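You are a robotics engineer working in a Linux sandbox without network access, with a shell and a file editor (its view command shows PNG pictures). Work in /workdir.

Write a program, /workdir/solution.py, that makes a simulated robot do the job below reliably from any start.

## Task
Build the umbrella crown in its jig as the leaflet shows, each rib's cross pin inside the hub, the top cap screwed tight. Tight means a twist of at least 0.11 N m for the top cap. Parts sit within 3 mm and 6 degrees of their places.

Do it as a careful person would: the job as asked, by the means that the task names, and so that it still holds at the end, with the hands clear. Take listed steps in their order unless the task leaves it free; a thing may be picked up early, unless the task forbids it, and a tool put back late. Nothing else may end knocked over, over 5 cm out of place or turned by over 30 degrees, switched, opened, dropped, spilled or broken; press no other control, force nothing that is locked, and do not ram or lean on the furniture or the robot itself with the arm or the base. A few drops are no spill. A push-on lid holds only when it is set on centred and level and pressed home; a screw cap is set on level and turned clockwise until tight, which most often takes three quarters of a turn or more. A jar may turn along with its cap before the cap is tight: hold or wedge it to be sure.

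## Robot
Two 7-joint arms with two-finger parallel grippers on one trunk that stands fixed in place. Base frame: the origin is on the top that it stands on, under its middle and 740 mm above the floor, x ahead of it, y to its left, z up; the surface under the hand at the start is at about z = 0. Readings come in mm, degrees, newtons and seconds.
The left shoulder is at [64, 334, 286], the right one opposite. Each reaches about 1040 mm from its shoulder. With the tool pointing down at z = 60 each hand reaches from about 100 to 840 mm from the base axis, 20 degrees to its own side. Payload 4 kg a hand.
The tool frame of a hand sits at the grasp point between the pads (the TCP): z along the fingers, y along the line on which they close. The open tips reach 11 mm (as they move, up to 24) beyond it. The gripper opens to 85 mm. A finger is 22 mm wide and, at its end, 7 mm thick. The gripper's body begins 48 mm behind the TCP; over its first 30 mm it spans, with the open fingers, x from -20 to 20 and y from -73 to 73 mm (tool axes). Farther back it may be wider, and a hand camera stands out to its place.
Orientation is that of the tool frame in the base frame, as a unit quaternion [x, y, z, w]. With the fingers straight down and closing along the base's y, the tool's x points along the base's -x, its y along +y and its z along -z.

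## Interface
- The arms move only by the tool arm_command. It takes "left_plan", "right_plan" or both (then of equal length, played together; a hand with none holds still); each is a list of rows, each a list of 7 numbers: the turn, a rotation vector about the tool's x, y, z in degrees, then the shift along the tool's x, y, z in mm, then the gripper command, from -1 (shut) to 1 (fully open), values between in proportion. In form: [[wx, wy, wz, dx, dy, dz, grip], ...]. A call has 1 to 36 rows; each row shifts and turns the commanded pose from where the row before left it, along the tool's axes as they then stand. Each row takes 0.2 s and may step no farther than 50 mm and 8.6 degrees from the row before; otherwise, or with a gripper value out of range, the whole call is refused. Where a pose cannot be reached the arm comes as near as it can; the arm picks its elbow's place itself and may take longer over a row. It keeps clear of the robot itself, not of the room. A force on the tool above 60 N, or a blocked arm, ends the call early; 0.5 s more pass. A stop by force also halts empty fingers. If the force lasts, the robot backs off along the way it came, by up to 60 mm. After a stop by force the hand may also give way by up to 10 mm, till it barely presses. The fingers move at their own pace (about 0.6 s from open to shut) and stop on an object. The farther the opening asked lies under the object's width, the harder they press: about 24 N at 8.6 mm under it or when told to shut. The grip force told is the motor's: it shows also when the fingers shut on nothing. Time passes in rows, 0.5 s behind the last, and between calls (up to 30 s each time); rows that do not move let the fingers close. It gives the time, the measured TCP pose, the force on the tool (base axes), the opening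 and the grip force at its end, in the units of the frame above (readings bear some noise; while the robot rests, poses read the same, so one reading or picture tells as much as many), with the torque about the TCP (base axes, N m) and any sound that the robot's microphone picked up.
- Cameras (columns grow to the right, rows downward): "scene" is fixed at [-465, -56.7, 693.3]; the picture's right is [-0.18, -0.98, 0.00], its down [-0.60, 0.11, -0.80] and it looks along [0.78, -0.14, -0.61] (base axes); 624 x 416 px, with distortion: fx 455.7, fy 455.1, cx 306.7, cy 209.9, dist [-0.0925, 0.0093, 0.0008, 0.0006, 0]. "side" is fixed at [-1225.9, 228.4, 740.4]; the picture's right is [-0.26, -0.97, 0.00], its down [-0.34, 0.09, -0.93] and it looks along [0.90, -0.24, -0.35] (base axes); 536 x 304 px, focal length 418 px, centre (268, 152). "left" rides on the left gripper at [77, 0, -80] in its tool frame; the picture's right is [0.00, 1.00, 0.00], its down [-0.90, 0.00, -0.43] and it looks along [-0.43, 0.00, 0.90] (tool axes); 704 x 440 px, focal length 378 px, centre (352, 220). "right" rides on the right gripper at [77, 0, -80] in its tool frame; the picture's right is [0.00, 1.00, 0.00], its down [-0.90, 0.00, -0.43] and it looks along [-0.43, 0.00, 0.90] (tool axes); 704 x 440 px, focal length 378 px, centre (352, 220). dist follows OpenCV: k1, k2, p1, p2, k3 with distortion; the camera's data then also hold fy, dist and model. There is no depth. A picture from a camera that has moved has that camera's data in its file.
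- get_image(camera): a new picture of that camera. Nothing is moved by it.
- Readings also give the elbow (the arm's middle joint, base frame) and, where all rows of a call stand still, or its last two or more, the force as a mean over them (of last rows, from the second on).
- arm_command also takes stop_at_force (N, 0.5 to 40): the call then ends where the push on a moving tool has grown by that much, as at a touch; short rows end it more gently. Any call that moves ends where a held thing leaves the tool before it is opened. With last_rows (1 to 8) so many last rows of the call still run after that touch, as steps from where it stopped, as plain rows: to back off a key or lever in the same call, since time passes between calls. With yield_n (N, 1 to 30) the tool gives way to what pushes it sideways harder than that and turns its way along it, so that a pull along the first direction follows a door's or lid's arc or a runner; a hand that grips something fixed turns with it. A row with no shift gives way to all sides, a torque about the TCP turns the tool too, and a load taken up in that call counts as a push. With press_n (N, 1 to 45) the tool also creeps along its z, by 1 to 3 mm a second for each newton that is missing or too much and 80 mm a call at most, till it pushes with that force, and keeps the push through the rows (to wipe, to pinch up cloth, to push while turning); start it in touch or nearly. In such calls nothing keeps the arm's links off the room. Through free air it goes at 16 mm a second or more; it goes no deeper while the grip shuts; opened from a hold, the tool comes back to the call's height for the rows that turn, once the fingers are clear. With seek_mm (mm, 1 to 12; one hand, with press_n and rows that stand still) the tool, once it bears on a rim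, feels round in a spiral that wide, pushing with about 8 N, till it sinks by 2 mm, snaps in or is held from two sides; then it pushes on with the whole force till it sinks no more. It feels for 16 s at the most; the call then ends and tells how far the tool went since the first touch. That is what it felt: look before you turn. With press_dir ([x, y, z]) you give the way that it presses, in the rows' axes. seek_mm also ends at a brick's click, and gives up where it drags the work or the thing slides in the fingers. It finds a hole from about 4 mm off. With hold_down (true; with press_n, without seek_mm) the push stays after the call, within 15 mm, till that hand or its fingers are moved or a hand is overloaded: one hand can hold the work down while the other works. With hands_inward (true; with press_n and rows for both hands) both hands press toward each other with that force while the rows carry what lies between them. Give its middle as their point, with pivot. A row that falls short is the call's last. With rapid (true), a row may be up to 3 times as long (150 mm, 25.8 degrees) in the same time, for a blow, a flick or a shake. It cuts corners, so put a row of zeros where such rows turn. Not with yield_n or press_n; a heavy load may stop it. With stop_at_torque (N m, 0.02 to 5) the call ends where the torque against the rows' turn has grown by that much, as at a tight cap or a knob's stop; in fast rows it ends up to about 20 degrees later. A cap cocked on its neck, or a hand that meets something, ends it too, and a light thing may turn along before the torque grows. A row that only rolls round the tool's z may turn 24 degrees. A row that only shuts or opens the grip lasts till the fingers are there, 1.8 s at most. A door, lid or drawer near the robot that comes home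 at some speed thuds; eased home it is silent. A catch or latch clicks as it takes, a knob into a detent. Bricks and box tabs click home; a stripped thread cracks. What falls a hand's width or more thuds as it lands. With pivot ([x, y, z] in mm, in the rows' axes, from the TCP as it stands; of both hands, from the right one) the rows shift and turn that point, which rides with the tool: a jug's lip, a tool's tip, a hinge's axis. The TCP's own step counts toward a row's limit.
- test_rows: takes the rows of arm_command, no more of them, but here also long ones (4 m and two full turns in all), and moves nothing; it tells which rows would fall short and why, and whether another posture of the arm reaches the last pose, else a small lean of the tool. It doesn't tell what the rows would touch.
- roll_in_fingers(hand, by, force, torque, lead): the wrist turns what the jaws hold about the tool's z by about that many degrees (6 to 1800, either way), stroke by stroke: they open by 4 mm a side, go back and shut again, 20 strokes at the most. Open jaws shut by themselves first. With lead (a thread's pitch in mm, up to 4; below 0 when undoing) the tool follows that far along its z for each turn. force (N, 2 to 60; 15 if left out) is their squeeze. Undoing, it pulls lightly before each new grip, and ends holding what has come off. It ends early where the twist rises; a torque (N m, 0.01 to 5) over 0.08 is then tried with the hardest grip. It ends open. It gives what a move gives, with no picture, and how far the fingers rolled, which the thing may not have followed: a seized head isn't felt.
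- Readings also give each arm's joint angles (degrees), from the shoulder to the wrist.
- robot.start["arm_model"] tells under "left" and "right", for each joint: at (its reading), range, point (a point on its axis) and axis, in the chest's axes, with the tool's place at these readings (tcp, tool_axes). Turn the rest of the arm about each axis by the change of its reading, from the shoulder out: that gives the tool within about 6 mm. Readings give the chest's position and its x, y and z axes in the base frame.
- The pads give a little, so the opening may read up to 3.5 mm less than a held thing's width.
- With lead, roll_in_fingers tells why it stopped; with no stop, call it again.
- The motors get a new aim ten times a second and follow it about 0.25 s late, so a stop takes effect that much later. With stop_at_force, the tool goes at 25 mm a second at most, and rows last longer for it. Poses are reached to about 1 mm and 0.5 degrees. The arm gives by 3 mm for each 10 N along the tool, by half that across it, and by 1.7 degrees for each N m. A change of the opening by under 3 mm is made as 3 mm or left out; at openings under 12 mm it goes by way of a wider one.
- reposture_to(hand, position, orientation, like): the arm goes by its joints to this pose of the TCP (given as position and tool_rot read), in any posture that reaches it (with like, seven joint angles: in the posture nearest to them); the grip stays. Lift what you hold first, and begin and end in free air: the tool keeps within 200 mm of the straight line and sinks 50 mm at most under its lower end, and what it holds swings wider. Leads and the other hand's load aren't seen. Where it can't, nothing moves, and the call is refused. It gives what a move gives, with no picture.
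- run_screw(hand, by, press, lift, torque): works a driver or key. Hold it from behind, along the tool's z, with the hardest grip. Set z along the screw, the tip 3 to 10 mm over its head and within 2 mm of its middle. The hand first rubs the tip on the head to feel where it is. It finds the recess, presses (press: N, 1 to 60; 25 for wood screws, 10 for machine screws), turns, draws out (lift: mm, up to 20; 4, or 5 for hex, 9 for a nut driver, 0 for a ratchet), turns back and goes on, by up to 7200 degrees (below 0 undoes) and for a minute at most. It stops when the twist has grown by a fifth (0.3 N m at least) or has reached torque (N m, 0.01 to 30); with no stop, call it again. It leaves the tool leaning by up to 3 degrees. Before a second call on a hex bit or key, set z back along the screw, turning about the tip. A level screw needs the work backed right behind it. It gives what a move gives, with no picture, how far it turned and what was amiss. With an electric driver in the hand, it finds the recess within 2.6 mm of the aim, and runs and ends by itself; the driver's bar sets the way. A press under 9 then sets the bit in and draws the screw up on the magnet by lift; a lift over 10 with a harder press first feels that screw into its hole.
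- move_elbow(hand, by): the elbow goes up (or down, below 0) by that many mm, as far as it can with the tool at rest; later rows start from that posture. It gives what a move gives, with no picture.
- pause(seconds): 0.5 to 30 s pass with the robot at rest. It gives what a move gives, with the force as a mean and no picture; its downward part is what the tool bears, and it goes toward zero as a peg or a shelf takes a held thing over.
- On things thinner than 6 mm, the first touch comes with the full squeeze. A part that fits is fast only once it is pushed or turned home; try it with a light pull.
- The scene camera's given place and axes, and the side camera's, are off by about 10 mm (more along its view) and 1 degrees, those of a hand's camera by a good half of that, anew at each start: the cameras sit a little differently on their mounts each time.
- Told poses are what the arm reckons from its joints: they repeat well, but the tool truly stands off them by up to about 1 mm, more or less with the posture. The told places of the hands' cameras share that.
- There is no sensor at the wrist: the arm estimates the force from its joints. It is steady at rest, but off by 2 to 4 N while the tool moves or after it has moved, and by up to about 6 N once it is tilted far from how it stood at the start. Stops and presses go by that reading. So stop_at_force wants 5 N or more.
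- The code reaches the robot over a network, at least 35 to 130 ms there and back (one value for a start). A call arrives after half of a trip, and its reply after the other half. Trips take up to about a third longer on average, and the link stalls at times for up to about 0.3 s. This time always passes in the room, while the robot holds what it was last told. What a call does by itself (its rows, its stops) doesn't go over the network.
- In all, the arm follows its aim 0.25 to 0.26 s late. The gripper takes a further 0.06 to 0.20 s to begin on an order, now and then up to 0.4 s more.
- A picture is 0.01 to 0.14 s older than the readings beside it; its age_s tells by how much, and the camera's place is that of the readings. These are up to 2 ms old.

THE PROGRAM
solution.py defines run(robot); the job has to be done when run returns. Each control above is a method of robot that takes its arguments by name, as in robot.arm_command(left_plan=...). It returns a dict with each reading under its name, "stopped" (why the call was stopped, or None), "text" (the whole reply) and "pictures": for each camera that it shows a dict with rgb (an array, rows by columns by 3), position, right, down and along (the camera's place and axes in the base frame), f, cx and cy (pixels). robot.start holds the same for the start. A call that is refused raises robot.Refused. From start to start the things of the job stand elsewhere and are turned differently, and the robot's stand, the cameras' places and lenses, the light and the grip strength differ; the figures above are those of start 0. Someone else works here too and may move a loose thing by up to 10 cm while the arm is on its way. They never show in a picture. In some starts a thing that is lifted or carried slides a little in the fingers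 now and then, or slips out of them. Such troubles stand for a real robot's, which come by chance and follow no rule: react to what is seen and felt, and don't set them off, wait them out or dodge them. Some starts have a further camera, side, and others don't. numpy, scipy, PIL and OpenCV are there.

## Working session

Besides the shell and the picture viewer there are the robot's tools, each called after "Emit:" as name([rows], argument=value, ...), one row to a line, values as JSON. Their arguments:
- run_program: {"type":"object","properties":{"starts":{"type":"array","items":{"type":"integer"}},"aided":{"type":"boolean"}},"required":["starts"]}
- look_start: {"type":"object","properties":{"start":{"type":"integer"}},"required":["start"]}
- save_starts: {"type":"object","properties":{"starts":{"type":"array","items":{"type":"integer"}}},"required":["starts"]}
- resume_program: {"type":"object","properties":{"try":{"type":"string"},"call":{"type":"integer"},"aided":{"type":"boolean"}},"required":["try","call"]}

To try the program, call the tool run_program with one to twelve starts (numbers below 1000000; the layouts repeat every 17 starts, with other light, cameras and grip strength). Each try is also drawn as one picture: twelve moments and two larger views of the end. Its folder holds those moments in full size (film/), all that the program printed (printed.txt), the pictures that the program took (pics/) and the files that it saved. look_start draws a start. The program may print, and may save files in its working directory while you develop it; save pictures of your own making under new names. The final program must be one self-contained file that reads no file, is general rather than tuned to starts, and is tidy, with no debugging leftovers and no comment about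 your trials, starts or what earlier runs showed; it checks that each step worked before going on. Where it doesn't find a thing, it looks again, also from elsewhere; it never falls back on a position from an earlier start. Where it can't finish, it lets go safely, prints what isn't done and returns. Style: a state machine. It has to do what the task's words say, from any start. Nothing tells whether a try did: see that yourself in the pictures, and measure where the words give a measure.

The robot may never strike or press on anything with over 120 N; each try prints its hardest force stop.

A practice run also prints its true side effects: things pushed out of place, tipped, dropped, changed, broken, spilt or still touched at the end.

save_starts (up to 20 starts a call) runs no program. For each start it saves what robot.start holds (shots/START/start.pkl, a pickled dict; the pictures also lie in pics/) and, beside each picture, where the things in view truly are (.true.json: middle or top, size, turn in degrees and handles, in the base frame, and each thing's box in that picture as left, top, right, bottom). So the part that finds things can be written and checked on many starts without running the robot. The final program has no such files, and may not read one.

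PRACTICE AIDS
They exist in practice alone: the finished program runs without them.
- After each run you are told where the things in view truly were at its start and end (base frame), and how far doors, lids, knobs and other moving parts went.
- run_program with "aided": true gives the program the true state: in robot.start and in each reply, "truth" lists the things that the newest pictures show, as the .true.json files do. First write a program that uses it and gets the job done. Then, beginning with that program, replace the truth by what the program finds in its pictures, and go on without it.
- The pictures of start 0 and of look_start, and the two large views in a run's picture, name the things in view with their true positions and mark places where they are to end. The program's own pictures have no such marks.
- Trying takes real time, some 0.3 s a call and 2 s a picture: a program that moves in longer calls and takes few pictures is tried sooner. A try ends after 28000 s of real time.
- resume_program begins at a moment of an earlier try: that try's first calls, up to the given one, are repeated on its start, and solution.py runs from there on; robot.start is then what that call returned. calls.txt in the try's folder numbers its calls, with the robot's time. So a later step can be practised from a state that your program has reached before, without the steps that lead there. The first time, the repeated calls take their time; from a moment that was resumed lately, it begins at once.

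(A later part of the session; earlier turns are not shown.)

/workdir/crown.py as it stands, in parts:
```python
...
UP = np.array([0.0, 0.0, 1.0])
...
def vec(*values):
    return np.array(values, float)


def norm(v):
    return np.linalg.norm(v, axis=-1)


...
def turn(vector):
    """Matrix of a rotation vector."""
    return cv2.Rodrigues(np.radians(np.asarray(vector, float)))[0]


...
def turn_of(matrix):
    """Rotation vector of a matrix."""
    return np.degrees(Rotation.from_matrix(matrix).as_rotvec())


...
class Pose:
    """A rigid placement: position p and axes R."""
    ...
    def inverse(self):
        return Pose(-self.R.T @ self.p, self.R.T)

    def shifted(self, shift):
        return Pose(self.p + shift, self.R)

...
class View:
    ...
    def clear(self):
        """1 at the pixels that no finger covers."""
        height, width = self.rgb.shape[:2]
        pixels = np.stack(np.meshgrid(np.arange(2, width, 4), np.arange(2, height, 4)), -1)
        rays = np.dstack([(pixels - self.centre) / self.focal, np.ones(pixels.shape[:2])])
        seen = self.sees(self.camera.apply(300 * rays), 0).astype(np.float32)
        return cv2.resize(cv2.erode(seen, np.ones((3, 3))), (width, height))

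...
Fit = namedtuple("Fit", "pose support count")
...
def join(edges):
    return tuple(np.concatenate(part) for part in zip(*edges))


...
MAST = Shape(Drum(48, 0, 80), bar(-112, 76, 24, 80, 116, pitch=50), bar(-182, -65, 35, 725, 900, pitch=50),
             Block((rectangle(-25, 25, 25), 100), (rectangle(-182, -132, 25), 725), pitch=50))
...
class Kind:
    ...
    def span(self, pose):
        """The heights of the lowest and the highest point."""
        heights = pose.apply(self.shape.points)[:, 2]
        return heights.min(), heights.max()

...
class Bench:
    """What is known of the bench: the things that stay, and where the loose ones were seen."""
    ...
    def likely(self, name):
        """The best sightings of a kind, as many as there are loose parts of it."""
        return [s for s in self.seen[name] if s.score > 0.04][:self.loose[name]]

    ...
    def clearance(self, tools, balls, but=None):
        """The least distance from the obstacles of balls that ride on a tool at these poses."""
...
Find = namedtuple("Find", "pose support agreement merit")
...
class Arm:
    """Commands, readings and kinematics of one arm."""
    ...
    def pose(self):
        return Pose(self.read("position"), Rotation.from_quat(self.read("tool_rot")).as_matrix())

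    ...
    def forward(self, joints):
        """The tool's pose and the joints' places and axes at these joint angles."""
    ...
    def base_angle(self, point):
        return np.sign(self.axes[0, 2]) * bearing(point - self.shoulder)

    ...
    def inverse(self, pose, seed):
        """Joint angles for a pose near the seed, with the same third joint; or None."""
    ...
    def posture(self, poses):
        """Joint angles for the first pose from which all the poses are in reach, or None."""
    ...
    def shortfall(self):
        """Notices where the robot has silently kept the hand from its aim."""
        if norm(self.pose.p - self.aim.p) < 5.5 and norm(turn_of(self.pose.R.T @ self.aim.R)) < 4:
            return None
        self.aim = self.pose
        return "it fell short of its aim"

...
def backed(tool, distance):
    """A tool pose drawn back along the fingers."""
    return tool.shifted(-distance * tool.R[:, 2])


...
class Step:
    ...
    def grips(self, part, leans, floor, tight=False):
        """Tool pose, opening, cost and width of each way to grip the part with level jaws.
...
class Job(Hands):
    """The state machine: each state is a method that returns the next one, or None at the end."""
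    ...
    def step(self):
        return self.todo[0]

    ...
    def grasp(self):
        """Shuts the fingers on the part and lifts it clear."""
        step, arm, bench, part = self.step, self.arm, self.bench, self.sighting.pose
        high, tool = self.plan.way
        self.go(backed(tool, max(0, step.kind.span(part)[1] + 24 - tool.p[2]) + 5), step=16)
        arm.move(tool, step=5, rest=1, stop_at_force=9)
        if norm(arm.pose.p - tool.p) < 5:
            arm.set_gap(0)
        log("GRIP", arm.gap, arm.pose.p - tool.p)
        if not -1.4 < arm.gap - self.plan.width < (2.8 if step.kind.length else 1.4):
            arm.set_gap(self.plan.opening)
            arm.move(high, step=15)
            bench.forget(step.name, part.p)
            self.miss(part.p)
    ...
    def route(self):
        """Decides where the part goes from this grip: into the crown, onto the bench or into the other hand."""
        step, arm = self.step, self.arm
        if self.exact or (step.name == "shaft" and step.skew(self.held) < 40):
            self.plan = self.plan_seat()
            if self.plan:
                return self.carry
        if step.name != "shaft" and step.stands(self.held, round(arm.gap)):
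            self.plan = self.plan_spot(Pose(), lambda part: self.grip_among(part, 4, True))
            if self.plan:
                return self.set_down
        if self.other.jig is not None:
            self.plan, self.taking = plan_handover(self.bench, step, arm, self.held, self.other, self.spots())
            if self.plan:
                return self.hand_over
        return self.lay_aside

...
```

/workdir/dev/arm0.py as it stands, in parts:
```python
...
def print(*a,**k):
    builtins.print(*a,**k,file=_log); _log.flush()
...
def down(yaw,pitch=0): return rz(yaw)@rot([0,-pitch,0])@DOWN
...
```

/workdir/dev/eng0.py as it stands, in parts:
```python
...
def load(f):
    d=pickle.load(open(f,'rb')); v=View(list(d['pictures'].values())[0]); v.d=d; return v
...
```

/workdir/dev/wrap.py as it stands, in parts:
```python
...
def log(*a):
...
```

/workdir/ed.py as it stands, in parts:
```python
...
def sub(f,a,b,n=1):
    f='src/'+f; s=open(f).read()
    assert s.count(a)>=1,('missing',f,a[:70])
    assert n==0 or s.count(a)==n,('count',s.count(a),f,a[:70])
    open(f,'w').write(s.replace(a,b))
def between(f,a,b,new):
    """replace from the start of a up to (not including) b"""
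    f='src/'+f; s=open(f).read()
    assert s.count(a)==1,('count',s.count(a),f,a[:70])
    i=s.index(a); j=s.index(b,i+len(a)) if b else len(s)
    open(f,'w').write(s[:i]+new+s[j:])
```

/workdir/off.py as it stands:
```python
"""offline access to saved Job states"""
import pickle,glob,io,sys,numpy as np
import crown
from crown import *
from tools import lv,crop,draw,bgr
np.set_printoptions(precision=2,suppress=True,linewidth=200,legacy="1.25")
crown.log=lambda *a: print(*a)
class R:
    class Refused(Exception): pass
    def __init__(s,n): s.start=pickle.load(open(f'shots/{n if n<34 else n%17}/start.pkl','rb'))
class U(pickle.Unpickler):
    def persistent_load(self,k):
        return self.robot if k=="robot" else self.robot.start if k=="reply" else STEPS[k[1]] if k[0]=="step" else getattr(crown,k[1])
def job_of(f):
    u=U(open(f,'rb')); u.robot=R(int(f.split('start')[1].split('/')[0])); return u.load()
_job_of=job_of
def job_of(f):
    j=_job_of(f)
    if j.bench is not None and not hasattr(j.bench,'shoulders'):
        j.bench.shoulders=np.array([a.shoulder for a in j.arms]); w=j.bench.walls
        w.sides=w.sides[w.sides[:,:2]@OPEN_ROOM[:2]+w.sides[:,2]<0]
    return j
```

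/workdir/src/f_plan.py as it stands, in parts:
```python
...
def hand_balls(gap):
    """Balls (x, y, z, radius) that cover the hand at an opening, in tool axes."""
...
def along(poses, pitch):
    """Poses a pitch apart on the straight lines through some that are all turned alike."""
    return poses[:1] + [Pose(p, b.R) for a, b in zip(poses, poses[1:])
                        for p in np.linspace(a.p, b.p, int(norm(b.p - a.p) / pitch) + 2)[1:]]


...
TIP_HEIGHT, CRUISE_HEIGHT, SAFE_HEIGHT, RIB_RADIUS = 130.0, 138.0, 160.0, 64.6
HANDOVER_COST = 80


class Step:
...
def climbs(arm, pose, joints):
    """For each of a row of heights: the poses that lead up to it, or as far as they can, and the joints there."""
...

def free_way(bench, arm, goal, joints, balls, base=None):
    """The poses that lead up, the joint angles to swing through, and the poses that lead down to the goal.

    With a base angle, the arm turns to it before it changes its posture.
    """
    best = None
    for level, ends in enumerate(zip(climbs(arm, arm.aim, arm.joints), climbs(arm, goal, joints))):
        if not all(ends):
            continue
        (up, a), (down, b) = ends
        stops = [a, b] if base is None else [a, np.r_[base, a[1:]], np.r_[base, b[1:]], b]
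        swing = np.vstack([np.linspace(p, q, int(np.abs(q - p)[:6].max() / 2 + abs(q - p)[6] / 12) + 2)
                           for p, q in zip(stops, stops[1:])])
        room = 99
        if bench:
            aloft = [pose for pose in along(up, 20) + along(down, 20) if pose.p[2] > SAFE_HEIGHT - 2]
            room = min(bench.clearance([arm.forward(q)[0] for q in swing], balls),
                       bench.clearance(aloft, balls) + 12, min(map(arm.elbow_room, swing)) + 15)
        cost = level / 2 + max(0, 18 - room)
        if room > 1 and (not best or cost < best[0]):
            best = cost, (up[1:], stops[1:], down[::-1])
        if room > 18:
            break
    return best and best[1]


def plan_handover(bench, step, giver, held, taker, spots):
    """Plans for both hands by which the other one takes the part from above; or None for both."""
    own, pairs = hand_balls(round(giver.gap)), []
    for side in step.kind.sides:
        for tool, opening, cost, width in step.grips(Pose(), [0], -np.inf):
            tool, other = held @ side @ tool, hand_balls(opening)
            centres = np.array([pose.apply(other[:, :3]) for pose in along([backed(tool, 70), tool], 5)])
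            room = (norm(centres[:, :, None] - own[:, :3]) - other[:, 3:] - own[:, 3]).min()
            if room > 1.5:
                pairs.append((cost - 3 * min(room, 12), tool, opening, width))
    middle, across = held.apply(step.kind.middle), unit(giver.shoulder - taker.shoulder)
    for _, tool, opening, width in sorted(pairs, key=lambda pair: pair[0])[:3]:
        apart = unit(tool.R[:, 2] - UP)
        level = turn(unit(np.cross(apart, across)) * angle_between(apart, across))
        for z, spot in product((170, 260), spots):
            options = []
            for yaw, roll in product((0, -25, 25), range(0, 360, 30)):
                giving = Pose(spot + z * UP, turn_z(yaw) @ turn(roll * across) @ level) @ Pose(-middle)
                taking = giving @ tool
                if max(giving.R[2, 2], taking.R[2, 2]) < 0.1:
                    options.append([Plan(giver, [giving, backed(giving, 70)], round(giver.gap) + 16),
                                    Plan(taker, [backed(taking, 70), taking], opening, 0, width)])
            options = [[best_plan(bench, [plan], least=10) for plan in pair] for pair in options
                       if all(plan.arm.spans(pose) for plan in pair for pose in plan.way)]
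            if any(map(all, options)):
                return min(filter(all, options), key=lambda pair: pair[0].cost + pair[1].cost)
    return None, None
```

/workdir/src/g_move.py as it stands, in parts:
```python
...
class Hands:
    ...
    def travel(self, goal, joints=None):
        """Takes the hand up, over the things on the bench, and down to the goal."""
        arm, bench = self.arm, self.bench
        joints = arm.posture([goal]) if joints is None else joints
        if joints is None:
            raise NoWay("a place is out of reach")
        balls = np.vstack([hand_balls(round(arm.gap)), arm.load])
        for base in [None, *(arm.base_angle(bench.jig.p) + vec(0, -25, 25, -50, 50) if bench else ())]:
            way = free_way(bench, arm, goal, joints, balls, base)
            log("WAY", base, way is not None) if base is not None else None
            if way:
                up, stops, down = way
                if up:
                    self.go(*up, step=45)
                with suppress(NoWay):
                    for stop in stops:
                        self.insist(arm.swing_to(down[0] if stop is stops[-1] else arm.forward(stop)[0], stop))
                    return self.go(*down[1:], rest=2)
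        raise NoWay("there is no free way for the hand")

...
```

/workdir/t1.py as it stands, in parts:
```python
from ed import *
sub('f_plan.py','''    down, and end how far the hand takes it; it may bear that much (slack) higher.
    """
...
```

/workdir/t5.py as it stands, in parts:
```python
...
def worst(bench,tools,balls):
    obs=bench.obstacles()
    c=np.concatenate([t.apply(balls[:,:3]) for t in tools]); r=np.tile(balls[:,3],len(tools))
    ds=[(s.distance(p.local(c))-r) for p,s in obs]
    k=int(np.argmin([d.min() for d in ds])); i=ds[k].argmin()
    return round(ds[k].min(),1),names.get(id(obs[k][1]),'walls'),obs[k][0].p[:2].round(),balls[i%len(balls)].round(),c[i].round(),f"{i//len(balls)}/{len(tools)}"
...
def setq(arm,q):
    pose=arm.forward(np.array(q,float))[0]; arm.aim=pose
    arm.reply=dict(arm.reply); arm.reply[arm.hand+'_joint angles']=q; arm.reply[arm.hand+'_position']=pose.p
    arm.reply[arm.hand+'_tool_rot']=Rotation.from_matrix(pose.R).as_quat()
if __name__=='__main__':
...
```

```bash
cd /workdir && python3 -c "
import pickle,numpy as np
t=pickle.load(open('v/truth.pkl','rb'))
for k in sorted(t):
    print(k,' '.join(f\"{x['name'].split()[-1][:5]}({x['centre'][0]:.0f},{x['centre'][1]:.0f})\" for x in t[k] if 'centre' in x and 'rib' not in x['name']))
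"; grep -n -E "PLAN|SPOT|REFUSED|TROUBLE|WAY|>" runs/029_start351/log.txt | cut -c1-250 | head -60; ls runs/029_start351 runs/027_start351 | tr '\n' ' ' | cut -c1-1500
```

```text
0 shaft(264,81) runne(6,-86) sprin(51,-170) hub(198,-73) plate(218,195) washe(137,-112) cap(171,-5) leafl(564,-73) stand(264,81)
1 shaft(238,249) runne(149,498) sprin(302,296) hub(114,7) plate(138,114) washe(383,244) cap(390,404) leafl(549,91) stand(238,250)
2 shaft(172,19) runne(255,33) sprin(167,107) hub(190,-227) plate(197,206) washe(301,135) cap(61,-163) leafl(602,-37)
3 shaft(173,291) runne(177,487) sprin(369,201) hub(140,45) plate(266,315) washe(374,414) cap(368,32) leafl(522,239) stand(173,291)
4 shaft(281,287) runne(339,516) sprin(357,300) hub(178,180) plate(415,264) washe(143,504) cap(289,395) leafl(567,28) stand(281,287)
5 shaft(287,300) runne(219,469) sprin(343,228) hub(395,354) plate(175,392) washe(258,230) cap(118,147) leafl(504,94) stand(287,300)
6 shaft(293,408) runne(413,378) sprin(354,339) hub(418,524) plate(524,450) washe(203,354) cap(394,457) leafl(612,135) stand(293,408)
7 shaft(336,318) runne(47,454) sprin(445,203) hub(487,338) plate(325,226) washe(128,204) cap(145,77) stand(336,318) leafl(576,75)
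8 shaft(359,304) runne(153,304) sprin(136,195) hub(181,53) plate(193,584) washe(433,526) cap(336,407) leafl(532,175) stand(359,304)
9 shaft(291,297) runne(210,391) sprin(373,455) hub(196,170) plate(455,133) washe(350,543) cap(207,308) leafl(617,74) stand(292,297)
10 shaft(266,317) runne(421,508) sprin(93,406) hub(375,208) plate(177,332) washe(511,382) cap(350,386) leafl(550,117) stand(266,317)
11 shaft(284,324) runne(180,267) sprin(162,462) hub(238,18) plate(347,251) washe(112,202) cap(370,472) leafl(520,128) stand(284,324)
12 shaft(359,249) runne(293,235) sprin(260,304) hub(235,1) plate(438,238) washe(88,87) cap(324,423) stand(359,249) leafl(604,133)
13 shaft(302,253) runne(407,218) sprin(127,420) hub(283,448) plate(175,170) washe(258,342) cap(408,276) leafl(577,96) stand(302,253)
14 shaft(421,341) runne(451,215) sprin(384,409) hub(209,141) plate(141,535) washe(321,293) cap(276,341) stand(421,341) leafl(626,255)
15 shaft(297,319) runne(325,398) sprin(421,390) hub(459,6) plate(218,529) washe(268,392) cap(542,421) leafl(617,74) stand(297,319)
16 shaft(303,396) runne(380,422) sprin(435,219) hub(55,207) plate(337,323) washe(233,423) cap(197,482) leafl(605,158) stand(303,396)
1:   > choose call 310
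3:PLAN True None
4:PLAN False None
5:PLAN False ('left', array([ 98.05, 199.16,  25.2 ]), 10, 48, 27.6, 32, array([149.,  34.,   0., 119.,  16.,  74.,  10.]))
6:   > approach call 310
12:   > descend call 314
13:PLAN True None
14:PLAN False None
15:PLAN False ('left', array([100.5 , 200.43,  25.2 ]), 10, 48, 27.6, 40, array([149.,  33.,   0., 119.,  16.,  74.,  10.]))
19:   > grasp call 316
26:   > route call 321
27:PLAN True ('left', array([120.05,   5.35,  25.  ]), 120, 0, 37.6, 1, array([ 79.,  12.,   0., 118.,  -0.,  50., -19.]))
28:SPOT (array([122.28,  -7.59,  25.  ]), 48, array([80., 54.,  0., 78.,  0., 96.,  0.]), 0)
29:   > set_down call 321
30:WAY 45.731198180751115 True
32:   SWING REFUSED [145.  11.  -5.  99.  18. 115.  21.] [226.85 261.61 385.  ] [ 46.  11.  -4.  99.  17. 115.  21.] it found no way there; nothing moved
33:WAY 20.731198180751115 False
34:WAY 70.73119818075111 True
35:   SWING REFUSED [145.  11.  -5.  99.  18. 115.  21.] [181.44 196.61 385.  ] [ 71.  11.  -5.  99.  18. 115.  21.] it found no way there; nothing moved
36:WAY -4.2688018192488855 False
37:WAY 95.73119818075111 False
38:TROUBLE there is no free way for the hand
39:   > recover call 324
41:   > route call 325
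42:PLAN True ('left', array([120.05,   5.35,  25.  ]), 60, 0, 37.6, 0, array([ 79.,  12.,   0., 118.,  -0.,  50.,  41.]))
43:SPOT (array([128.45,  -4.74,  25.  ]), 48, array([ 67.,  52.,   0.,  83., -12.,  92., -12.]), 1)
44:   > set_down call 325
45:WAY 45.731198180751115 True
46:   SWING REFUSED [145.  11.  -5.  99.  18. 115.  21.] [226.35 260.41 385.  ] [ 46.  11.  -5.  99.  18. 115.  21.] it found no way there; nothing moved
47:WAY 20.731198180751115 True
48:   SWING REFUSED [145.  11.  -5.  99.  18. 115.  21.] [240.09 337.22 385.  ] [ 21.  11.  -5.  99.  18. 115.  21.] it found no way there; nothing moved
49:WAY 70.73119818075111 True
50:   SWING REFUSED [145.  11.  -5.  99.  18. 115.  21.] [181.44 196.61 385.  ] [ 71.  11.  -5.  99.  18. 115.  21.] it found no way there; nothing moved
51:WAY -4.2688018192488855 False
52:WAY 95.73119818075111 False
53:TROUBLE there is no free way for the hand
54:   > recover call 328
56:   > route call 329
57:PLAN True ('left', array([120.05,   5.35,  25.  ]), 60, 0, 37.6, 0, array([ 79.,  12.,   0., 118.,  -0.,  50.,  41.]))
58:SPOT (array([132.37,   0.81,  25.  ]), 48, array([ 55.,  47.,   0.,  95., -25.,  81., -20.]), 1)
59:   > set_down call 329
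60:   SWING REFUSED [145.  11.  -5.  99.  18. 115.  21.] [132.37   0.81 360.  ] [ 55.  28.   0.  78. -27. 113. -36.] it found no way there; nothing moved
61:WAY 45.731198180751115 True
62:   SWING REFUSED [145.  11.  -5.  99.  18. 115.  21.] [226.35 260.41 385.  ] [ 46.  11.  -5.  99.  18. 115.  21.] it found no way there; nothing moved
63:WAY 20.731198180751115 True
64:   SWING REFUSED [145.  11.  -5.  99.  18. 115.  21.] [240.09 337.22 385.  ] [ 21.  11.  -5.  99.  18. 115.  21.] it found no way there; nothing moved
65:WAY 70.73119818075111 True
66:   SWING REFUSED [145.  11.  -5.  99.  18. 115.  21.] [181.44 196.61 385.  ] [ 71.  11.  -5.  99.  18. 115.  21.] it found no way there; nothing moved
67:WAY -4.2688018192488855 True
68:   SWING REFUSED [145.  11.  -5.  99.  18. 115.  21.] [220.08 412.63 385.  ] [ -4.  11.  -5.  99.  18. 115.  21.] it found no way there; nothing moved
69:WAY 95.73119818075111 False
70:TROUBLE there is no free way for the hand
71:   > recover call 334
73:   > route call 335
74:PLAN True ('left', array([120.05,   5.35,  25.  ]), 60, 0, 37.6, 0, array([ 79.,  12.,   0., 118.,  -0.,  50.,  41.]))
75:PLAN True ('left', array([-89.95,  95.35,  25.  ]), -30, 0, 37.6, 1, array([122.,  15.,   0., 132.,  -0.,  33.,  88.]))
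76:SPOT (array([-102.27,   99.9 ,   25.  ]), 48, array([158.,  40.,   0., 114.,  32.,  68.,  18.]), 0)
77:   > set_down call 335
85:   > choose call 341
87:PLAN True ('left', array([-89.95,  95.35,  25.  ]), -30, 0, 37.6, 1, array([122.,  15.,   0., 132.,  -0.,  33.,  88.]))
runs/027_start351: calls.txt film film.png log.txt pics printed.txt s0000_survey.pkl s0039_approach.pkl s0039_choose.pkl s0042_descend.pkl s0046_grasp.pkl s0051_carry.pkl s0051_route.pkl s0055_seat.pkl s0058_release.pkl s0061_advance.pkl s0061_approach.pkl s0061_choose.pkl s0064_descend.pkl s0066_grasp.pkl s0071_route.pkl s0071_set_down.pkl s0077_approach.pkl s0077_choose.pkl s0081_descend.pkl s0083_grasp.pkl s0087_carry.pkl s0087_route.pkl s0091_seat.pkl s0094_release.pkl s0097_advance.pkl s0097_approach.pkl s0097_choose.pkl s0100_descend.pkl s0102_grasp.pkl s0107_recover.pkl s0109_choose.pkl s0109_search.pkl s0121_approach.pkl s0121_choose.pkl s0124_descend.pkl s0126_grasp.pkl s0131_route.pkl s0131_set_down.pkl s0138_approach.pkl s0138_choose.pkl s0142_descend.pkl s0144_grasp.pkl s0148_carry.pkl s0148_route.pkl s0152_seat.pkl s0155_release.pkl s0158_advance.pkl s0158_approach.pkl s0158_choose.pkl s0161_descend.pkl s0163_grasp.pkl s0167_carry.pkl s0167_route.pkl s0171_seat.pkl s0174_release.pkl s0177_advance.pkl s0177_approach.pkl s0177_choose.pkl s0180_descend.pkl s0182_grasp.pkl s0186_carry.pkl s0186_route.pkl s0190_seat.pkl s0193_release.pkl s0196_advance.pkl s0196_approach.pkl s0196_choose.pkl s0199_descend.pkl s0201_grasp.pkl s0205_carry.pkl s0205_route.pkl s0209_seat.pkl s0212_release.pkl s0215_advance.pkl s0215_approach.pkl s0215_choose.pkl s0218_descend.pkl s0220_grasp.pkl s0224_carry.pkl s0224_route.pkl s0228_seat.pkl s0231_release.pkl s0234_advance.pkl s0234_approa
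```

```bash
cd /workdir && cat > p1.py <<'EOF'
from ed import *
between('f_plan.py','def free_way(','def plan_handover','''def detours(arm, bench):
    """Ways from one posture to another: directly, drawn in close to the base, or by way of the jig's side."""
    yield lambda a, b: [a, b]
    if bench:
        for fold in FOLDS:
            yield lambda a, b: [a, vec(a[0], *fold, a[6]), vec(b[0], *fold, b[6]), b]
        for base in arm.base_angle(bench.jig.p) + vec(0, -25, 25, -50, 50):
            yield lambda a, b: [a, vec(base, *a[1:]), vec(base, *b[1:]), b]


def free_way(bench, arm, goal, joints, balls, detour):
    """The poses that lead up, the joint angles to swing through, and the poses that lead down to the goal."""
    best = None
    for level, ends in enumerate(zip(climbs(arm, arm.aim, arm.joints), climbs(arm, goal, joints))):
        if not all(ends):
            continue
        (up, a), (down, b) = ends
        stops = detour(a, b)
        swing = np.vstack([np.linspace(p, q, int(np.abs(q - p)[:6].max() / 2 + abs(q - p)[6] / 12) + 2)
                           for p, q in zip(stops, stops[1:])])
        room = 99
        if bench:
            aloft = [pose for pose in along(up, 20) + along(down, 20) if pose.p[2] > SAFE_HEIGHT - 2]
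            room = min(bench.clearance([arm.forward(q)[0] for q in swing], balls),
                       bench.clearance(aloft, balls) + 12, min(map(arm.elbow_room, swing)) + 15)
        cost = level / 2 + max(0, 18 - room)
        if room > 1 and (not best or cost < best[0]):
            best = cost, (up[1:], stops[1:], down[::-1])
        if room > 18:
            break
    return best and best[1]


''')
sub('f_plan.py','HANDOVER_COST = 80\n','HANDOVER_COST = 80\nFOLDS = (-15, 0, 112, 0, 83), (-2, 0, 105, 0, 77), (-25, 0, 100, 0, 105)\n')
sub('g_move.py','''        for base in [None, *(arm.base_angle(bench.jig.p) + vec(0, -25, 25, -50, 50) if bench else ())]:
            way = free_way(bench, arm, goal, joints, balls, base)
            log("WAY", base, way is not None) if base is not None else None
''','''        for detour in detours(arm, bench):
            way = free_way(bench, arm, goal, joints, balls, detour)
            log("WAY", way and [q.round() for q in way[1]]) if not way or len(way[1]) > 1 else None
''')
EOF
python3 p1.py; python3 build.py dev/wrap.py; cat > t10.py <<'EOF'
from t5 import *
import time
def ways(j,goal,joints):
    arm=j.arm; balls=np.vstack([hand_balls(round(arm.gap)),arm.load])
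    for k,d in enumerate(detours(arm,j.bench)):
        t=time.time(); w=free_way(j.bench,arm,goal,joints,balls,d); print(k,round(time.time()-t,1),w and ([p.p.round() for p in w[0]],[q.round() for q in w[1]],w[2][0].p))
if __name__=='__main__':
    j=job_of('runs/029_start351/s0321_route.pkl'); j.route(); setq(j.arm,[146,34,-4,119,18,74,8]); print(j.arm.aim.p); ways(j,j.plan.way[0],j.plan.joints)
    j=job_of('runs/029_start351/s0310_approach.pkl'); j.arm=j.plan.arm; setq(j.arm,[32,-10,-11,105,-2,84,33]); j.arm.reply['left_finger_gap']=27; ways(j,j.plan.way[0],j.plan.joints)
EOF
python3 t10.py
```

```text
PLAN True ('left', array([330.05, 395.35,  25.  ]), -45, 0, 37.6, 1, array([ -14.,   15.,    0.,  132.,   -0.,   33., -121.]))
SPOT (array([327.82, 408.3 ,  25.  ]), 48, array([-53.,  39.,   0., 119., -37.,  65., -17.]), 3)
[-37.55 172.87 147.25]
0 2.7 None
1 0.3 ([array([-38., 173., 160.])], [array([146., -15.,   0., 112.,   0.,  83.,   9.]), array([-53., -15.,   0., 112.,   0.,  83., -22.]), array([-53.,  33.,   0., 118., -35.,  71., -22.])], array([327.82, 408.3 , 160.  ]))
2 3.5 None
3 3.6 ([array([-38., 173., 160.])], [array([146., -25.,   0., 100.,   0., 105.,   9.]), array([-53., -25.,   0., 100.,   0., 105., -22.]), array([-53.,  33.,   0., 118., -35.,  71., -22.])], array([327.82, 408.3 , 160.  ]))
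4 3.2 None
5 3.3 None
6 3.2 None
7 2.5 None
8 2.2 None
0 0.6 None
1 0.1 ([], [array([ 32., -15.,   0., 112.,   0.,  83.,  33.]), array([149., -15.,   0., 112.,   0.,  83.,  10.]), array([149.,  32.,   0., 118.,  16.,  76.,  10.])], array([-38.68, 175.05, 160.  ]))
2 0.8 None
3 1.0 ([], [array([ 32., -25.,   0., 100.,   0., 105.,  33.]), array([149., -25.,   0., 100.,   0., 105.,  10.]), array([149.,  32.,   0., 118.,  16.,  76.,  10.])], array([-38.68, 175.05, 160.  ]))
4 0.8 None
5 0.8 None
6 0.7 None
7 1.1 None
8 0.8 None
```

```bash
cd /workdir && cat mv.py | head -30; python3 mv.py '02[67]' 2>&1 | tail -12; ls runs/02[67]_*/s00[2-6]?_choose.pkl | awk -F/ '!s[$2]++'
```

```text
import glob,re,pickle,numpy as np,sys
T=pickle.load(open('/workdir/v/truth.pkl','rb'))
full={'shaft':'umbrella shaft','runner':'black runner','spring':'buffer spring','hub':'slotted hub','plate':'brass lock plate','washer':'red washer','cap':'top cap','rib':'umbrella rib'}
for d in sorted(glob.glob(f'/workdir/runs/{sys.argv[1]}_start*')):
    s=int(d.split('start')[1]); 
    try: L=open(d+'/log.txt').read().split('\n')
    except: continue
    name=None; done=set(); p=None; first=None
    for l in L:
        if l.startswith('STEP'): name=l.split()[1]; key=l
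        m=re.match(r"PLAN \w+ \('\w+', array\(\[ *([-\d.]+) *, +([-\d.]+)",l)
        if m:
            p=np.array([float(m[1]),float(m[2])])
            if first is None or first[0]!=key: first=key,p
        if l.startswith('GRIP') and key not in done and p is not None:
            done.add(key)
            c=min((np.array(t['centre'][:2]) for t in T[s%17] if t['name']==full[name]),key=lambda c:np.linalg.norm(c-p),default=None)
            if c is not None and np.linalg.norm(c-p)>(17 if name=='rib' else 12): print(d[-14:],key,c,first[1].round(),p.round(),np.linalg.norm(c-p).round())
uns/026_start5 STEP plate 0 [175. 392.] [176. 393.] [166. 312.] 81.0
s/027_start351 STEP rib 2 [ 166. -146.] [ 138. -133.] [ 138. -133.] 31.0
s/027_start355 STEP spring 0 [421. 390.] [421. 390.] [442. 327.] 66.0
runs/026_start0/s0039_choose.pkl
runs/026_start1/s0039_choose.pkl
runs/026_start2/s0039_choose.pkl
runs/026_start5/s0039_choose.pkl
runs/026_start7/s0039_choose.pkl
runs/026_start8/s0039_choose.pkl
runs/027_start343/s0039_choose.pkl
runs/027_start344/s0039_choose.pkl
runs/027_start346/s0039_choose.pkl
runs/027_start349/s0039_choose.pkl
runs/027_start350/s0039_choose.pkl
runs/027_start351/s0039_choose.pkl
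runs/027_start352/s0039_choose.pkl
runs/027_start353/s0039_choose.pkl
runs/027_start354/s0039_choose.pkl
runs/027_start355/s0039_choose.pkl
runs/027_start356/s0039_choose.pkl
```

```bash
cd /workdir && cat src/b_view.py; cat build.py tr.sh lg.sh
```

```text
# ---------------------------------------------------------------- pictures and edge fitting

CAMERA = Pose([77, 0, -79.6], [[0, -0.9026, -0.4305], [1, 0, 0], [0, -0.4305, 0.9026]])


def tip_reach(gap):
    """How far the finger tips stand beyond the TCP at an opening."""
    return float(np.interp(gap, [0, 9, 26, 40, 55, 70, 85], [24.3, 24.4, 24.0, 22.7, 20.2, 16.4, 11]))


def behind_box(points, eye, low, high):
    """Which points an axis-aligned box hides from the eye."""
    way = eye - points
    way = np.where(np.abs(way) < 1e-9, 1e-9, way)
    a, b = (np.asarray(low) - points) / way, (np.asarray(high) - points) / way
    enter, leave = np.minimum(a, b).max(-1), np.maximum(a, b).min(-1)
    return (leave > np.maximum(enter, 0)) & (enter < 1)


def behind_drum(points, eye, radius, bottom, top):
    """Which points a cylinder on the z axis hides from the eye."""
    way = eye - points
    rise = np.where(np.abs(way[:, 2]) < 1e-9, 1e-9, way[:, 2])
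    a, b = (bottom - points[:, 2]) / rise, (top - points[:, 2]) / rise
    first, last = np.maximum(np.minimum(a, b), 0), np.minimum(np.maximum(a, b), 1)
    nearest = -(points[:, :2] * way[:, :2]).sum(1) / (norm(way[:, :2]) ** 2 + 1e-9)
    t = np.clip(nearest, first, np.maximum(first, last))
    return (last > first) & (norm(points[:, :2] + t[:, None] * way[:, :2]) < radius)


class View:
    """One picture of a hand camera, with the places of the camera and of the fingers."""

    def __init__(self, picture, hand, tcp, gap, mount):
        self.hand, self.gap = hand, gap
        self.rgb = picture["rgb"].astype(np.float32)
        self.focal, self.centre = picture["f"], vec(picture["cx"], picture["cy"])
        u, _, vt = np.linalg.svd(np.stack([picture[k] for k in ("right", "down", "along")], 1))
        self.tool = Pose(tcp, u @ vt @ CAMERA.R.T)
        self.set_mount(mount)

    def set_mount(self, mount):
        """Corrects the told camera pose by how the camera truly sits on its mount."""
        self.camera = self.tool @ CAMERA @ Pose(mount[:3], turn(mount[3:]))

    def project(self, points):
        q = self.camera.local(points)
        return self.centre + self.focal * q[..., :2] / np.maximum(q[..., 2:], 1.0)

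    def on_level(self, pixels, z):
        """The points at height z that these pixels show."""
        d = (np.asarray(pixels, float) - self.centre) / self.focal
        rays = np.concatenate([d, np.ones_like(d[..., :1])], -1) @ self.camera.R.T
        return self.camera.p + rays * (z - self.camera.p[2]) / np.minimum(rays[..., 2:], -1e-3)

    def sees(self, points, border=5):
        """Which points lie in the picture and not behind a finger."""
        size = vec(*self.rgb.shape[1::-1])
        pixels = self.project(points)
        seen = ((pixels > border) & (pixels < size - 1 - border)).all(-1)
        seen &= self.camera.local(points)[..., 2] > 30
        local, eye = self.tool.local(points), self.tool.local(self.camera.p)
        tip, inner = tip_reach(self.gap), self.gap / 2
        for side in (vec(1, 1, 1), vec(1, -1, 1)):
            for low, high in (([-12, inner + 0.3, tip - 40], [12, inner + 9, tip + 1]),
                              ([-9, inner + 8, tip - 40], [9, inner + 16, tip - 3]),
                              ([-21, inner - 2, -70], [21, inner + 50, tip - 36])):
                seen &= ~behind_box(local * side, eye * side, low, high)
        return seen

    def sample(self, pixels, image=None):
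        image = self.rgb if image is None else image
        flat = np.asarray(pixels, np.float32).reshape(-1, 2)
        grid = np.pad(flat, ((0, -len(flat) % 1024), (0, 0))).reshape(-1, 1024, 2)
        out = cv2.remap(image, grid, None, cv2.INTER_LINEAR, borderMode=cv2.BORDER_REPLICATE)
        return out.reshape(grid.shape[0] * 1024, -1)[:len(flat)].reshape(*np.shape(pixels)[:-1], -1)

    def normals(self, points, tangents):
        """Pixels of edge points, and the edges' normals there (to the inside of an outline)."""
        pixels = self.project(points)
        along = unit(self.project(points + 0.1 * tangents) - pixels)
        return pixels, np.stack([along[:, 1], -along[:, 0]], 1)

    @cached_property
    def slopes(self):
        """Colour change per pixel along columns and along rows."""
        soft = cv2.GaussianBlur(self.rgb, (0, 0), 1.0)
        return [cv2.Sobel(soft, cv2.CV_32F, i, 1 - i, scale=1 / 8) for i in (1, 0)]

    @cached_property
    def clear(self):
        """1 at the pixels that no finger covers."""
        height, width = self.rgb.shape[:2]
        pixels = np.stack(np.meshgrid(np.arange(2, width, 4), np.arange(2, height, 4)), -1)
        rays = np.dstack([(pixels - self.centre) / self.focal, np.ones(pixels.shape[:2])])
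        seen = self.sees(self.camera.apply(300 * rays), 0).astype(np.float32)
        return cv2.resize(cv2.erode(seen, np.ones((3, 3))), (width, height))

    @cached_property
    def tints(self):
        """Each pixel's log brightness, redness and blueness against the bench round it."""
        red, green, blue = cv2.split(np.log(cv2.GaussianBlur(self.rgb, (0, 0), 0.7) + 4))
        tints = np.dstack([green, red - green, blue - green])
        wood = (green > 3.6) & (np.abs(red - green - 0.28) < 0.2) & (np.abs(blue - green + 0.3) < 0.2)
        usual = np.median(tints[wood], 0) if wood.sum() > 2000 else vec(4.5, 0.26, -0.29)
        sums = cv2.resize(np.dstack([tints - usual, green * 0 + 1]) * wood[..., None], None,
                          fx=1 / 8, fy=1 / 8, interpolation=cv2.INTER_AREA)
        sums = cv2.resize(cv2.GaussianBlur(sums, (0, 0), 5), green.shape[::-1])
        return (tints - usual - sums[..., :3] / (sums[..., 3:] + 0.05)).astype(np.float32)

    def painted(self, mask):
        """The same view, showing a mask in place of the picture."""
        view = copy(self)
        view.rgb = cv2.merge([np.float32(60 * cv2.GaussianBlur(mask, (0, 0), 1.2))] * 3)
        view.__dict__.pop("slopes", None)
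        return view

    def covered(self, bodies):
        """1 at the pixels that convex bodies cover, each given by points that span it."""
        mask = np.zeros(self.rgb.shape[:2], np.uint8)
        for points in bodies:
            points = points[self.camera.local(points)[:, 2] > 20]
            if len(points):
                cv2.fillConvexPoly(mask, cv2.convexHull(np.int32(8 * self.project(points))), 1, shift=3)
        return mask

    def find_edges(self, points, tangents, inks, reach):
        """The strongest edge across each model edge point, within reach pixels."""
        pixels, across = self.normals(points, tangents)
        along = np.stack([-across[:, 1], across[:, 0]], 1)
        steps = np.arange(-reach - 3, reach + 3.01, 0.5)
        grid = (pixels[:, None, None] + steps[:, None, None] * across[:, None, None]
                + np.arange(-2.0, 3.0)[:, None] * along[:, None, None])
        slope = 2 * gaussian_filter1d(self.sample(grid).mean(2), 1.5, axis=1, order=1)
        power = contrast(slope, inks[:, None])
        peak = np.zeros(power.shape, bool)
        peak[:, 6:-6] = (power[:, 6:-6] >= power[:, 5:-7]) & (power[:, 6:-6] >= power[:, 7:-5])
        merit = np.where(peak, np.maximum(power, 0) * np.exp(-0.5 * (steps / reach) ** 2), -1)
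        k, i = merit[:, 6:-6].argmax(1) + 6, np.arange(len(points))
        a, b, c = power[i, k - 1], power[i, k], power[i, k + 1]
        offset = steps[k] + np.clip(0.25 * (a - c) / np.minimum(a - 2 * b + c, -1e-6), -0.5, 0.5)
        weight = np.where(peak[i, k], np.clip((b - 2) / 5, 0, 1), 0)
        return pixels + offset[:, None] * across, across, weight


def contrast(slope, inks):
    """Edge strength: along the expected colour step where one is given, else of any kind."""
    return np.where(inks.any(-1), (slope * inks).sum(-1), norm(slope))


Fit = namedtuple("Fit", "pose support count")


def visible_edges(view, shape, pose, screen=None):
    """The edge points of a shape that a view can show: places, tangents and colour steps."""
    points, tangents, inks = shape.outline(pose.local(view.camera.p))
    world = pose.apply(points)
    seen = view.sees(world)
    if screen is not None:
        seen &= ~screen(world, view.camera.p)
    return points[seen], tangents[seen], inks[seen]


def scan(view, shape, pose, shifts, screen=None):
    """How well the shape's edges match the picture at each shift of its pose (0 to 1)."""
    points, tangents, inks = visible_edges(view, shape, pose, screen)
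    if len(points) < 8:
        return np.zeros(len(shifts))
    keep = np.linspace(0, len(points) - 1, min(len(points), 120)).astype(int)
    points, inks = pose.apply(points[keep]), inks[keep]
    across = view.normals(points, tangents[keep] @ pose.R.T)[1]
    pixels = view.project(points + shifts[:, None])
    du, dv = (view.sample(pixels, slope) for slope in view.slopes)
    nu, nv = across[:, :1], across[:, 1:]
    normal, lateral = contrast(du * nu + dv * nv, inks), norm(dv * nu - du * nv)
    return (np.maximum(normal - lateral, 0) / (np.abs(normal) + lateral + 5)).mean(1)


def match_edges(view, shape, pose, reach, screen=None):
    """A view, the shape's edge points in it, and for each the edge found, its normal and weight."""
    points, tangents, inks = visible_edges(view, shape, pose, screen)
    if not len(points):
        return view, points, np.zeros((0, 2)), np.zeros((0, 2)), np.zeros(0)
    return (view, points, *view.find_edges(pose.apply(points), tangents @ pose.R.T, inks, reach))


def solve(residuals, start, spread, weight, scale):
    """Robust least squares; spread tells how far each unknown may be from zero."""
    x, free = start.copy(), np.flatnonzero(spread)
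    for _ in range(3):
        r = residuals(x)
        slope = np.stack([(residuals(x + 0.01 * np.eye(len(x))[i]) - r) / 0.01 for i in free], 1)
        w = weight / (1 + (r / scale) ** 2) / (2 * scale) ** 2
        prior = 1 / spread[free] ** 2
        x[free] -= np.linalg.solve(slope.T @ (slope * w[:, None]) + np.diag(prior),
                                   slope.T @ (w * r) + prior * x[free])
    return x


def fit(views, shape, start, spread, axes=None, screen=None, reaches=(4, 2.5, 1.5, 1.5)):
    """Refines a pose on the edges; spread is its freedom (3 shifts, 3 turns) along the axes."""
    axes = np.eye(3) if axes is None else axes

    def placed(x):
        return Pose(start.p + axes @ x[:3], turn(axes @ x[3:]) @ start.R)

    def residuals(x):
        pose = placed(x)
        return np.concatenate([((view.project(pose.apply(points)) - found) * across).sum(1)
                               for view, points, found, across, _ in matches])

    x = np.zeros(6)
    for reach in reaches:
        matches = [match_edges(view, shape, placed(x), reach, screen) for view in views]
        if sum(len(m[1]) for m in matches) < 8:
            return Fit(start, 0.0, 0)
        weight = np.concatenate([m[4] for m in matches])
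        x = solve(residuals, x, np.array(spread, float), weight, max(0.35, reach / 4))
    return Fit(placed(x), float((weight * (np.abs(residuals(x)) < 0.8)).mean()), len(weight))


def grid(*spans, axes=None):
    """Shifts on a lattice; each span is (half width, step) along one axis."""
    lines = [np.arange(-round(h / s), round(h / s) + 1) * s if h else [0.0] for h, s in spans]
    shifts = np.stack(np.meshgrid(*lines, indexing="ij"), -1).reshape(-1, 3)
    return shifts if axes is None else shifts @ axes.T


def best_matches(views, shape, poses, shifts, screen=None):
    """Each of the poses at the best of the shifts, the best of them first."""
    scores = np.zeros((len(poses), len(shifts)))
    for view in views:
        across = np.linalg.svd((poses[0].p - view.camera.p)[None])[2][1:]
        pixel = norm(poses[0].p - view.camera.p) / view.focal
        _, distinct, index = np.unique(np.round(shifts @ across.T / pixel) @ [1, 1e4],
                                       return_index=True, return_inverse=True)
        scores += np.array([scan(view, shape, pose, shifts[distinct], screen) for pose in poses])[:, index]
    return [poses[i].shifted(shifts[scores[i].argmax()]) for i in np.argsort(-scores.max(1))]


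def best_match(view, shape, poses, shifts, screen=None):
    return best_matches([view], shape, poses, shifts, screen)[0]


import sys,glob
text=''.join(open(f).read() for f in sorted(glob.glob('src/*.py'))).rstrip()+'\n'
open('crown.py','w').write(text)
for f in sys.argv[1:]: text+=open(f).read()
open('solution.py','w').write(text)
compile(text,'solution.py','exec')
#!/bin/bash
# tr.sh RUN: troubles and remedies in each start of a run
for d in runs/$1_start*; do echo "== $d"; awk '/^STEP/{s=$2 $3} /^TROUBLE|^NOWAY|^SEARCH|^FEEL|^SPOT|^HANDOVER|^TAKEN|^REFIT|SWING|PICKLE|heard: (thud|crack)|^INJECT/{print s": "$0}' $d/log.txt | sed 's/array//g' | cut -c1-${2:-170}; done
#!/bin/bash
# lg.sh start [width]: key lines of the last log
cat $(ls -d runs/*_start$1|tail -1)/log.txt | grep -v '^   \. \|^   \[v\|^   > \|^PLAN\|^SEEN\|^PLACE' | sed 's/stopped in row.*changed by.*/FORCE/; s/array//g' | cut -c1-${2:-150}
```

```bash
cd /workdir && cat > sim.py <<'EOF'
"""kinematic dry run of the whole job from a saved survey: sim.py LAYOUT[,..] [seeds]"""
from t5 import *
import time,sys
FILES={int(f.split('start')[1].split('/')[0])%17:f for f in sorted(glob.glob('runs/02[67]_*/s0039_choose.pkl'))}
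LOG=[]
crown.log=lambda *a: LOG.append(a)
class Stop(Exception): pass
def put(arm,q,pose=None):
    setq(arm,list(q))
    if pose is not None:
        arm.aim=pose; arm.reply[arm.hand+'_position']=pose.p; arm.reply[arm.hand+'_tool_rot']=Rotation.from_matrix(pose.R).as_quat()
    arm.reply['stopped']=None
def gapit(arm):
    g=(arm.grip+1)*42.5
    if g<1: g=arm.job.plan.width if arm is arm.job.plan.arm and arm.job.plan.width else arm.job.taking.width if arm.job.taking else arm.gap
    if arm.load_gap and g<1: g=arm.gap
    arm.reply=dict(arm.reply); arm.reply[arm.hand+'_finger_gap']=g
def move(self,*poses,step=35,rest=0,**o):
    if not self.load_gap: gapit(self)
    for pose in poses:
        if 'stop_at_force' in o and self.job.held is not None and self is self.job.arm:
            foot=self.job.step.kind.span(pose@self.job.held)[0]
            low=self.job.step.end if norm(((pose@self.job.held).p-self.job.bench.jig.p)[:2])<70 else 0
            pose=pose.shifted(max(0,low-foot)*UP)
        q=self.joints; a=self.aim; spin=turn_of(a.R.T@pose.R); n=int(norm(pose.p-a.p)/30+norm(spin)/15)+1
        for i in range(1,n+1):
            q=self.inverse(Pose(a.p+(pose.p-a.p)*i/n,a.R@turn(spin*i/n)),q)
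            if q is None or (np.abs(q)>self.limits[:,1]).any(): LOG.append(('SHORT',a.p,pose.p,q)); return 'it fell short of its aim'
        put(self,q,pose)
def swing(self,pose,joints):
    put(self,joints,pose); self.parked=False
class V:
    tool=Pose()
Arm.move=move; Arm.swing_to=swing; Arm.look=lambda self:V()
Arm.press=lambda self,*a,**k:None
Arm.screw=lambda self,a,t:(500.0,self.job.turned>900) if self.reply.__setitem__(self.hand+'_finger_gap',40) is None else 0
crown.has_slid=lambda *a:False
crown.fit=lambda views,shape,pose,*a,**k:Fit(pose,1.0,100)
Job.is_seated=lambda self,views:self.step.name in self.put_in
Job.confirm=lambda self,view:Pose()
def cal(self,near): self.arm.jig=near
Job.calibrate=cal
_rel=Job.release
def rel(self): self.put_in={self.step.name}; r=_rel(self); self.put_in=set(); return r
Job.release=rel
def upd(self,views,middle=None,half=560): return {n:[s._replace(score=1) for s in self.likely(n)] for n in self.seen}
Bench.update=upd
_sd=Job.set_down
def sd(self):
    pose=self.plan.way[1]@self.held; self.true=pose; return _sd(self)
Job.set_down=sd
def loc(views,kind,bench,place):
    j=bench.job
    return [Find(j.true,1,1,2)] if j.true is not None and norm((j.true.p-place)[:2])<160 else []
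crown.locate=loc
def setup(layout):
    j=job_of(FILES[layout]); j.bench.job=j; j.true=None; j.put_in=set()
    j.bench.fixtures[1]=(Pose(),MAST)
    for arm in j.arms:
        arm.job=j
        q=vec(arm.base_angle(arm.home),-2,0,22,0,113,0) if arm.parked else arm.posture([arm.aim])
        put(arm,q,None if arm.parked else arm.aim)
    return j
def drive(j,only=None):
    LOG.clear(); state=j.choose; n=0; notes=[]
    while state:
        j.patience-=1; n+=1
        if only and (not j.todo or j.step is not only): break
        if state.__name__=='approach': j.true=j.sighting.pose
        if state.__name__ in('set_down','hand_over','lay_aside'): notes.append(j.step.name+':'+state.__name__)
        try:
            if state.__name__=='give_up' or j.troubles>5: notes.append('GIVEUP '+j.step.name); break
            if state.__name__=='finish': break
            state=state() if j.patience else None
        except Trouble as t:
            notes.append(f'{j.step.name}:{state.__name__}:{t}'); state=j.recover
    return notes+[f'{sum(a[0]=="WAY" for a in LOG)} ways']
if __name__=='__main__':
    import builtins
    for layout in map(int,sys.argv[1].split(',')):
        t=time.time(); j=setup(layout); notes=drive(j); print(layout,len(j.todo),round(time.time()-t),notes,flush=True)
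EOF
export OMP_NUM_THREADS=1 OPENBLAS_NUM_THREADS=1; (python3 sim.py 0,1,2,3,4,5,6,7,8 > v/simA.txt 2>&1 &) ; python3 sim.py 11,14,9,10,12,13,15,16 2>&1 | tail -30; sleep 5; cat v/simA.txt | tail -30
```

```text
11 0 73 ['6 ways']
14 0 21 ['0 ways']
9 0 24 ['0 ways']
10 0 39 ['rib:descend:there is no room to grip the rib', '0 ways']
12 0 31 ['0 ways']
13 0 30 ['0 ways']
15 0 26 ['0 ways']
16 0 52 ['0 ways']
```

```bash
cd /workdir && sed -i 's/^Job.set_down=sd/sd.__name__="set_down"; Job.set_down=sd/' sim.py; sleep 100; cat v/simA.txt; grep -n -B6 -A6 "no room" runs/027_start350/log.txt | cut -c1-200 | head -40
```

```text
No runner is found that a hand can grip.
0 12 326 ['GIVEUP runner', '4 ways']
Traceback (most recent call last):
  File "/workdir/sim.py", line 81, in <module>
    t=time.time(); j=setup(layout); notes=drive(j); print(layout,len(j.todo),round(time.time()-t),notes,flush=True)
                                          ~~~~~^^^
  File "/workdir/sim.py", line 74, in drive
    state=state() if j.patience else None
          ~~~~~^^
  File "/workdir/crown.py", line 2031, in hand_over
    log("BEFORE", taker.look().gap)
                  ^^^^^^^^^^^^^^^^
AttributeError: 'V' object has no attribute 'gap'
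```

```bash
cd /workdir && sed -i 's/^    tool=Pose()/    tool=Pose(); gap=0/' sim.py; grep -n -A12 "STEP runner" runs/026_start0/log.txt | cut -c1-200 | head -30; cat > t11.py <<'EOF'
from t5 import *
import glob
f=sorted(glob.glob('runs/026_start0/s00*_choose.pkl')); print(f)
j=job_of(f[1]); print(j.step.name, j.bench.likely('runner')[0].pose.p, j.bench.walls.sides, j.bench.jig.p)
part=j.bench.likely('runner')[0].pose
for tool,op,c,w in list(j.step.grips(part,(0,),0))[:48:4]:
    way=[backed(tool,110),tool]
    print(round(tool.yaw),worst(j.bench,along(way,12),hand_balls(op))[:4],[a.posture(way) is not None for a in j.arms])
EOF
python3 t11.py
```

```text
83:STEP runner 0
84-   > search call 59
85-   . l t163.3 aim [ 327.57 -181.54  210.  ] y-105 t0 err [ 0.23 -0.16 -0.1 ] F[-2.7 -1.  -0.7] g20.0 q[  63   41    1   65   -1   74 -136]  
86-   . l t164.8 aim [ 327.57 -181.54  210.  ] y-105 t0 err [ 0.33 -0.16 -0.1 ] F[-2.8 -0.9 -0.6] g85.3 q[  63   41    1   65   -1   74 -136]  
87-   [v017] left [ 327.9 -181.7  209.9]
88-   . l t170.2 aim [ 306.53 -144.71  210.  ] y165 t0 err [-0.13 -0.49 -0.4 ] F[-0.5 -0.1 -2.6] g85.3 q[ 62  35  -1  76   0  69 -48]  
89-   . l t171.2 aim [ 306.53 -144.71  210.  ] y165 t0 err [-0.13 -0.49 -0.5 ] F[-0.5 -0.2 -2.6] g85.3 q[ 62  35  -1  76   0  69 -48]  
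90-   [v018] left [ 306.4 -145.2  209.5]
91-   . l t176.8 aim [ 343.37 -123.66  210.  ] y75 t0 err [-0.37  0.06 -0.1 ] F[-0.6 -0.6 -0.7] g85.3 q[57 35 -2 76  1 69 47]  
92-   . l t177.8 aim [ 343.37 -123.66  210.  ] y75 t0 err [-0.37 -0.04 -0.1 ] F[-0.6 -0.7 -0.7] g85.3 q[57 35 -2 76  1 69 46]  
93-   [v019] left [ 343.  -123.7  209.9]
94-   . l t183.2 aim [ 364.41 -160.5   210.  ] y-15 t0 err [-0.31  0.4  -0.1 ] F[-0.2 -1.4 -0.6] g85.3 q[ 56  41  -4  65   2  74 135]  
95-   . l t184.1 aim [ 364.41 -160.5   210.  ] y-15 t0 err [-0.41  0.4   0.1 ] F[-0.3 -1.4 -0.6] g85.3 q[ 56  41  -4  65   2  74 135]  
--
130:STEP runner 0
131-PLAN True None
132-PLAN False ('left', array([  3.61, -89.22,  48.41]), 59, 24, 41.6, 21, array([104.,  46.,   0.,  72.,   7.,  85.,  15.]))
133-   > approach call 97
134-   . l t350.4 aim [ -18.58 -126.57  160.  ] y59 t24 err [ 0.58 -0.03 -0.3 ] F[-1.4 -1.5 -0.9] g85.3 q[104  45  -1  71   7  87  15]  
135-   . l t351.6 aim [ -18.58 -126.57  146.  ] y59 t24 err [0.28 0.47 0.2 ] F[-1.4 -0.5  1.4] g41.5 q[104  46  -1  71   7  85  15]  
136-   [v029] left [ -18.3 -126.1  146.2]
137-REFIND []
138-NEAR [-0.24  0.07  0.  ] 0 0.78
139-   > descend call 100
140-PLAN True None
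141-PLAN False ('left', array([  3.38, -89.15,  48.41]), 59, 24, 41.6, 19, array([104.,  46.,   0.,  72.,   7.,  85.,  15.]))
142-   . l t358.1 aim [ -2.36 -98.79  73.61] y59 t24 err [ 0.56  0.29 -0.21] F[-1.6  0.3  0.1] g41.5 q[102  49  -1  83   8  72  14]  
--
165:STEP runner 0
166-PLAN True ('left', array([  65.47, -112.6 ,   46.01]), 60, 0, 41.6, 0, array([ 89.,  28.,   0., 101.,   0.,  50.,  31.]))
['runs/026_start0/s0039_choose.pkl', 'runs/026_start0/s0059_choose.pkl', 'runs/026_start0/s0097_choose.pkl']Traceback (most recent call last):
  File "/workdir/t11.py", line 4, in <module>
    j=job_of(f[1]); print(j.step.name, j.bench.likely('runner')[0].pose.p, j.bench.walls.sides, j.bench.jig.p)
                                       ~~~~~~~~~~~~~~~~~~~~~~~~^^^
IndexError: list index out of range
```

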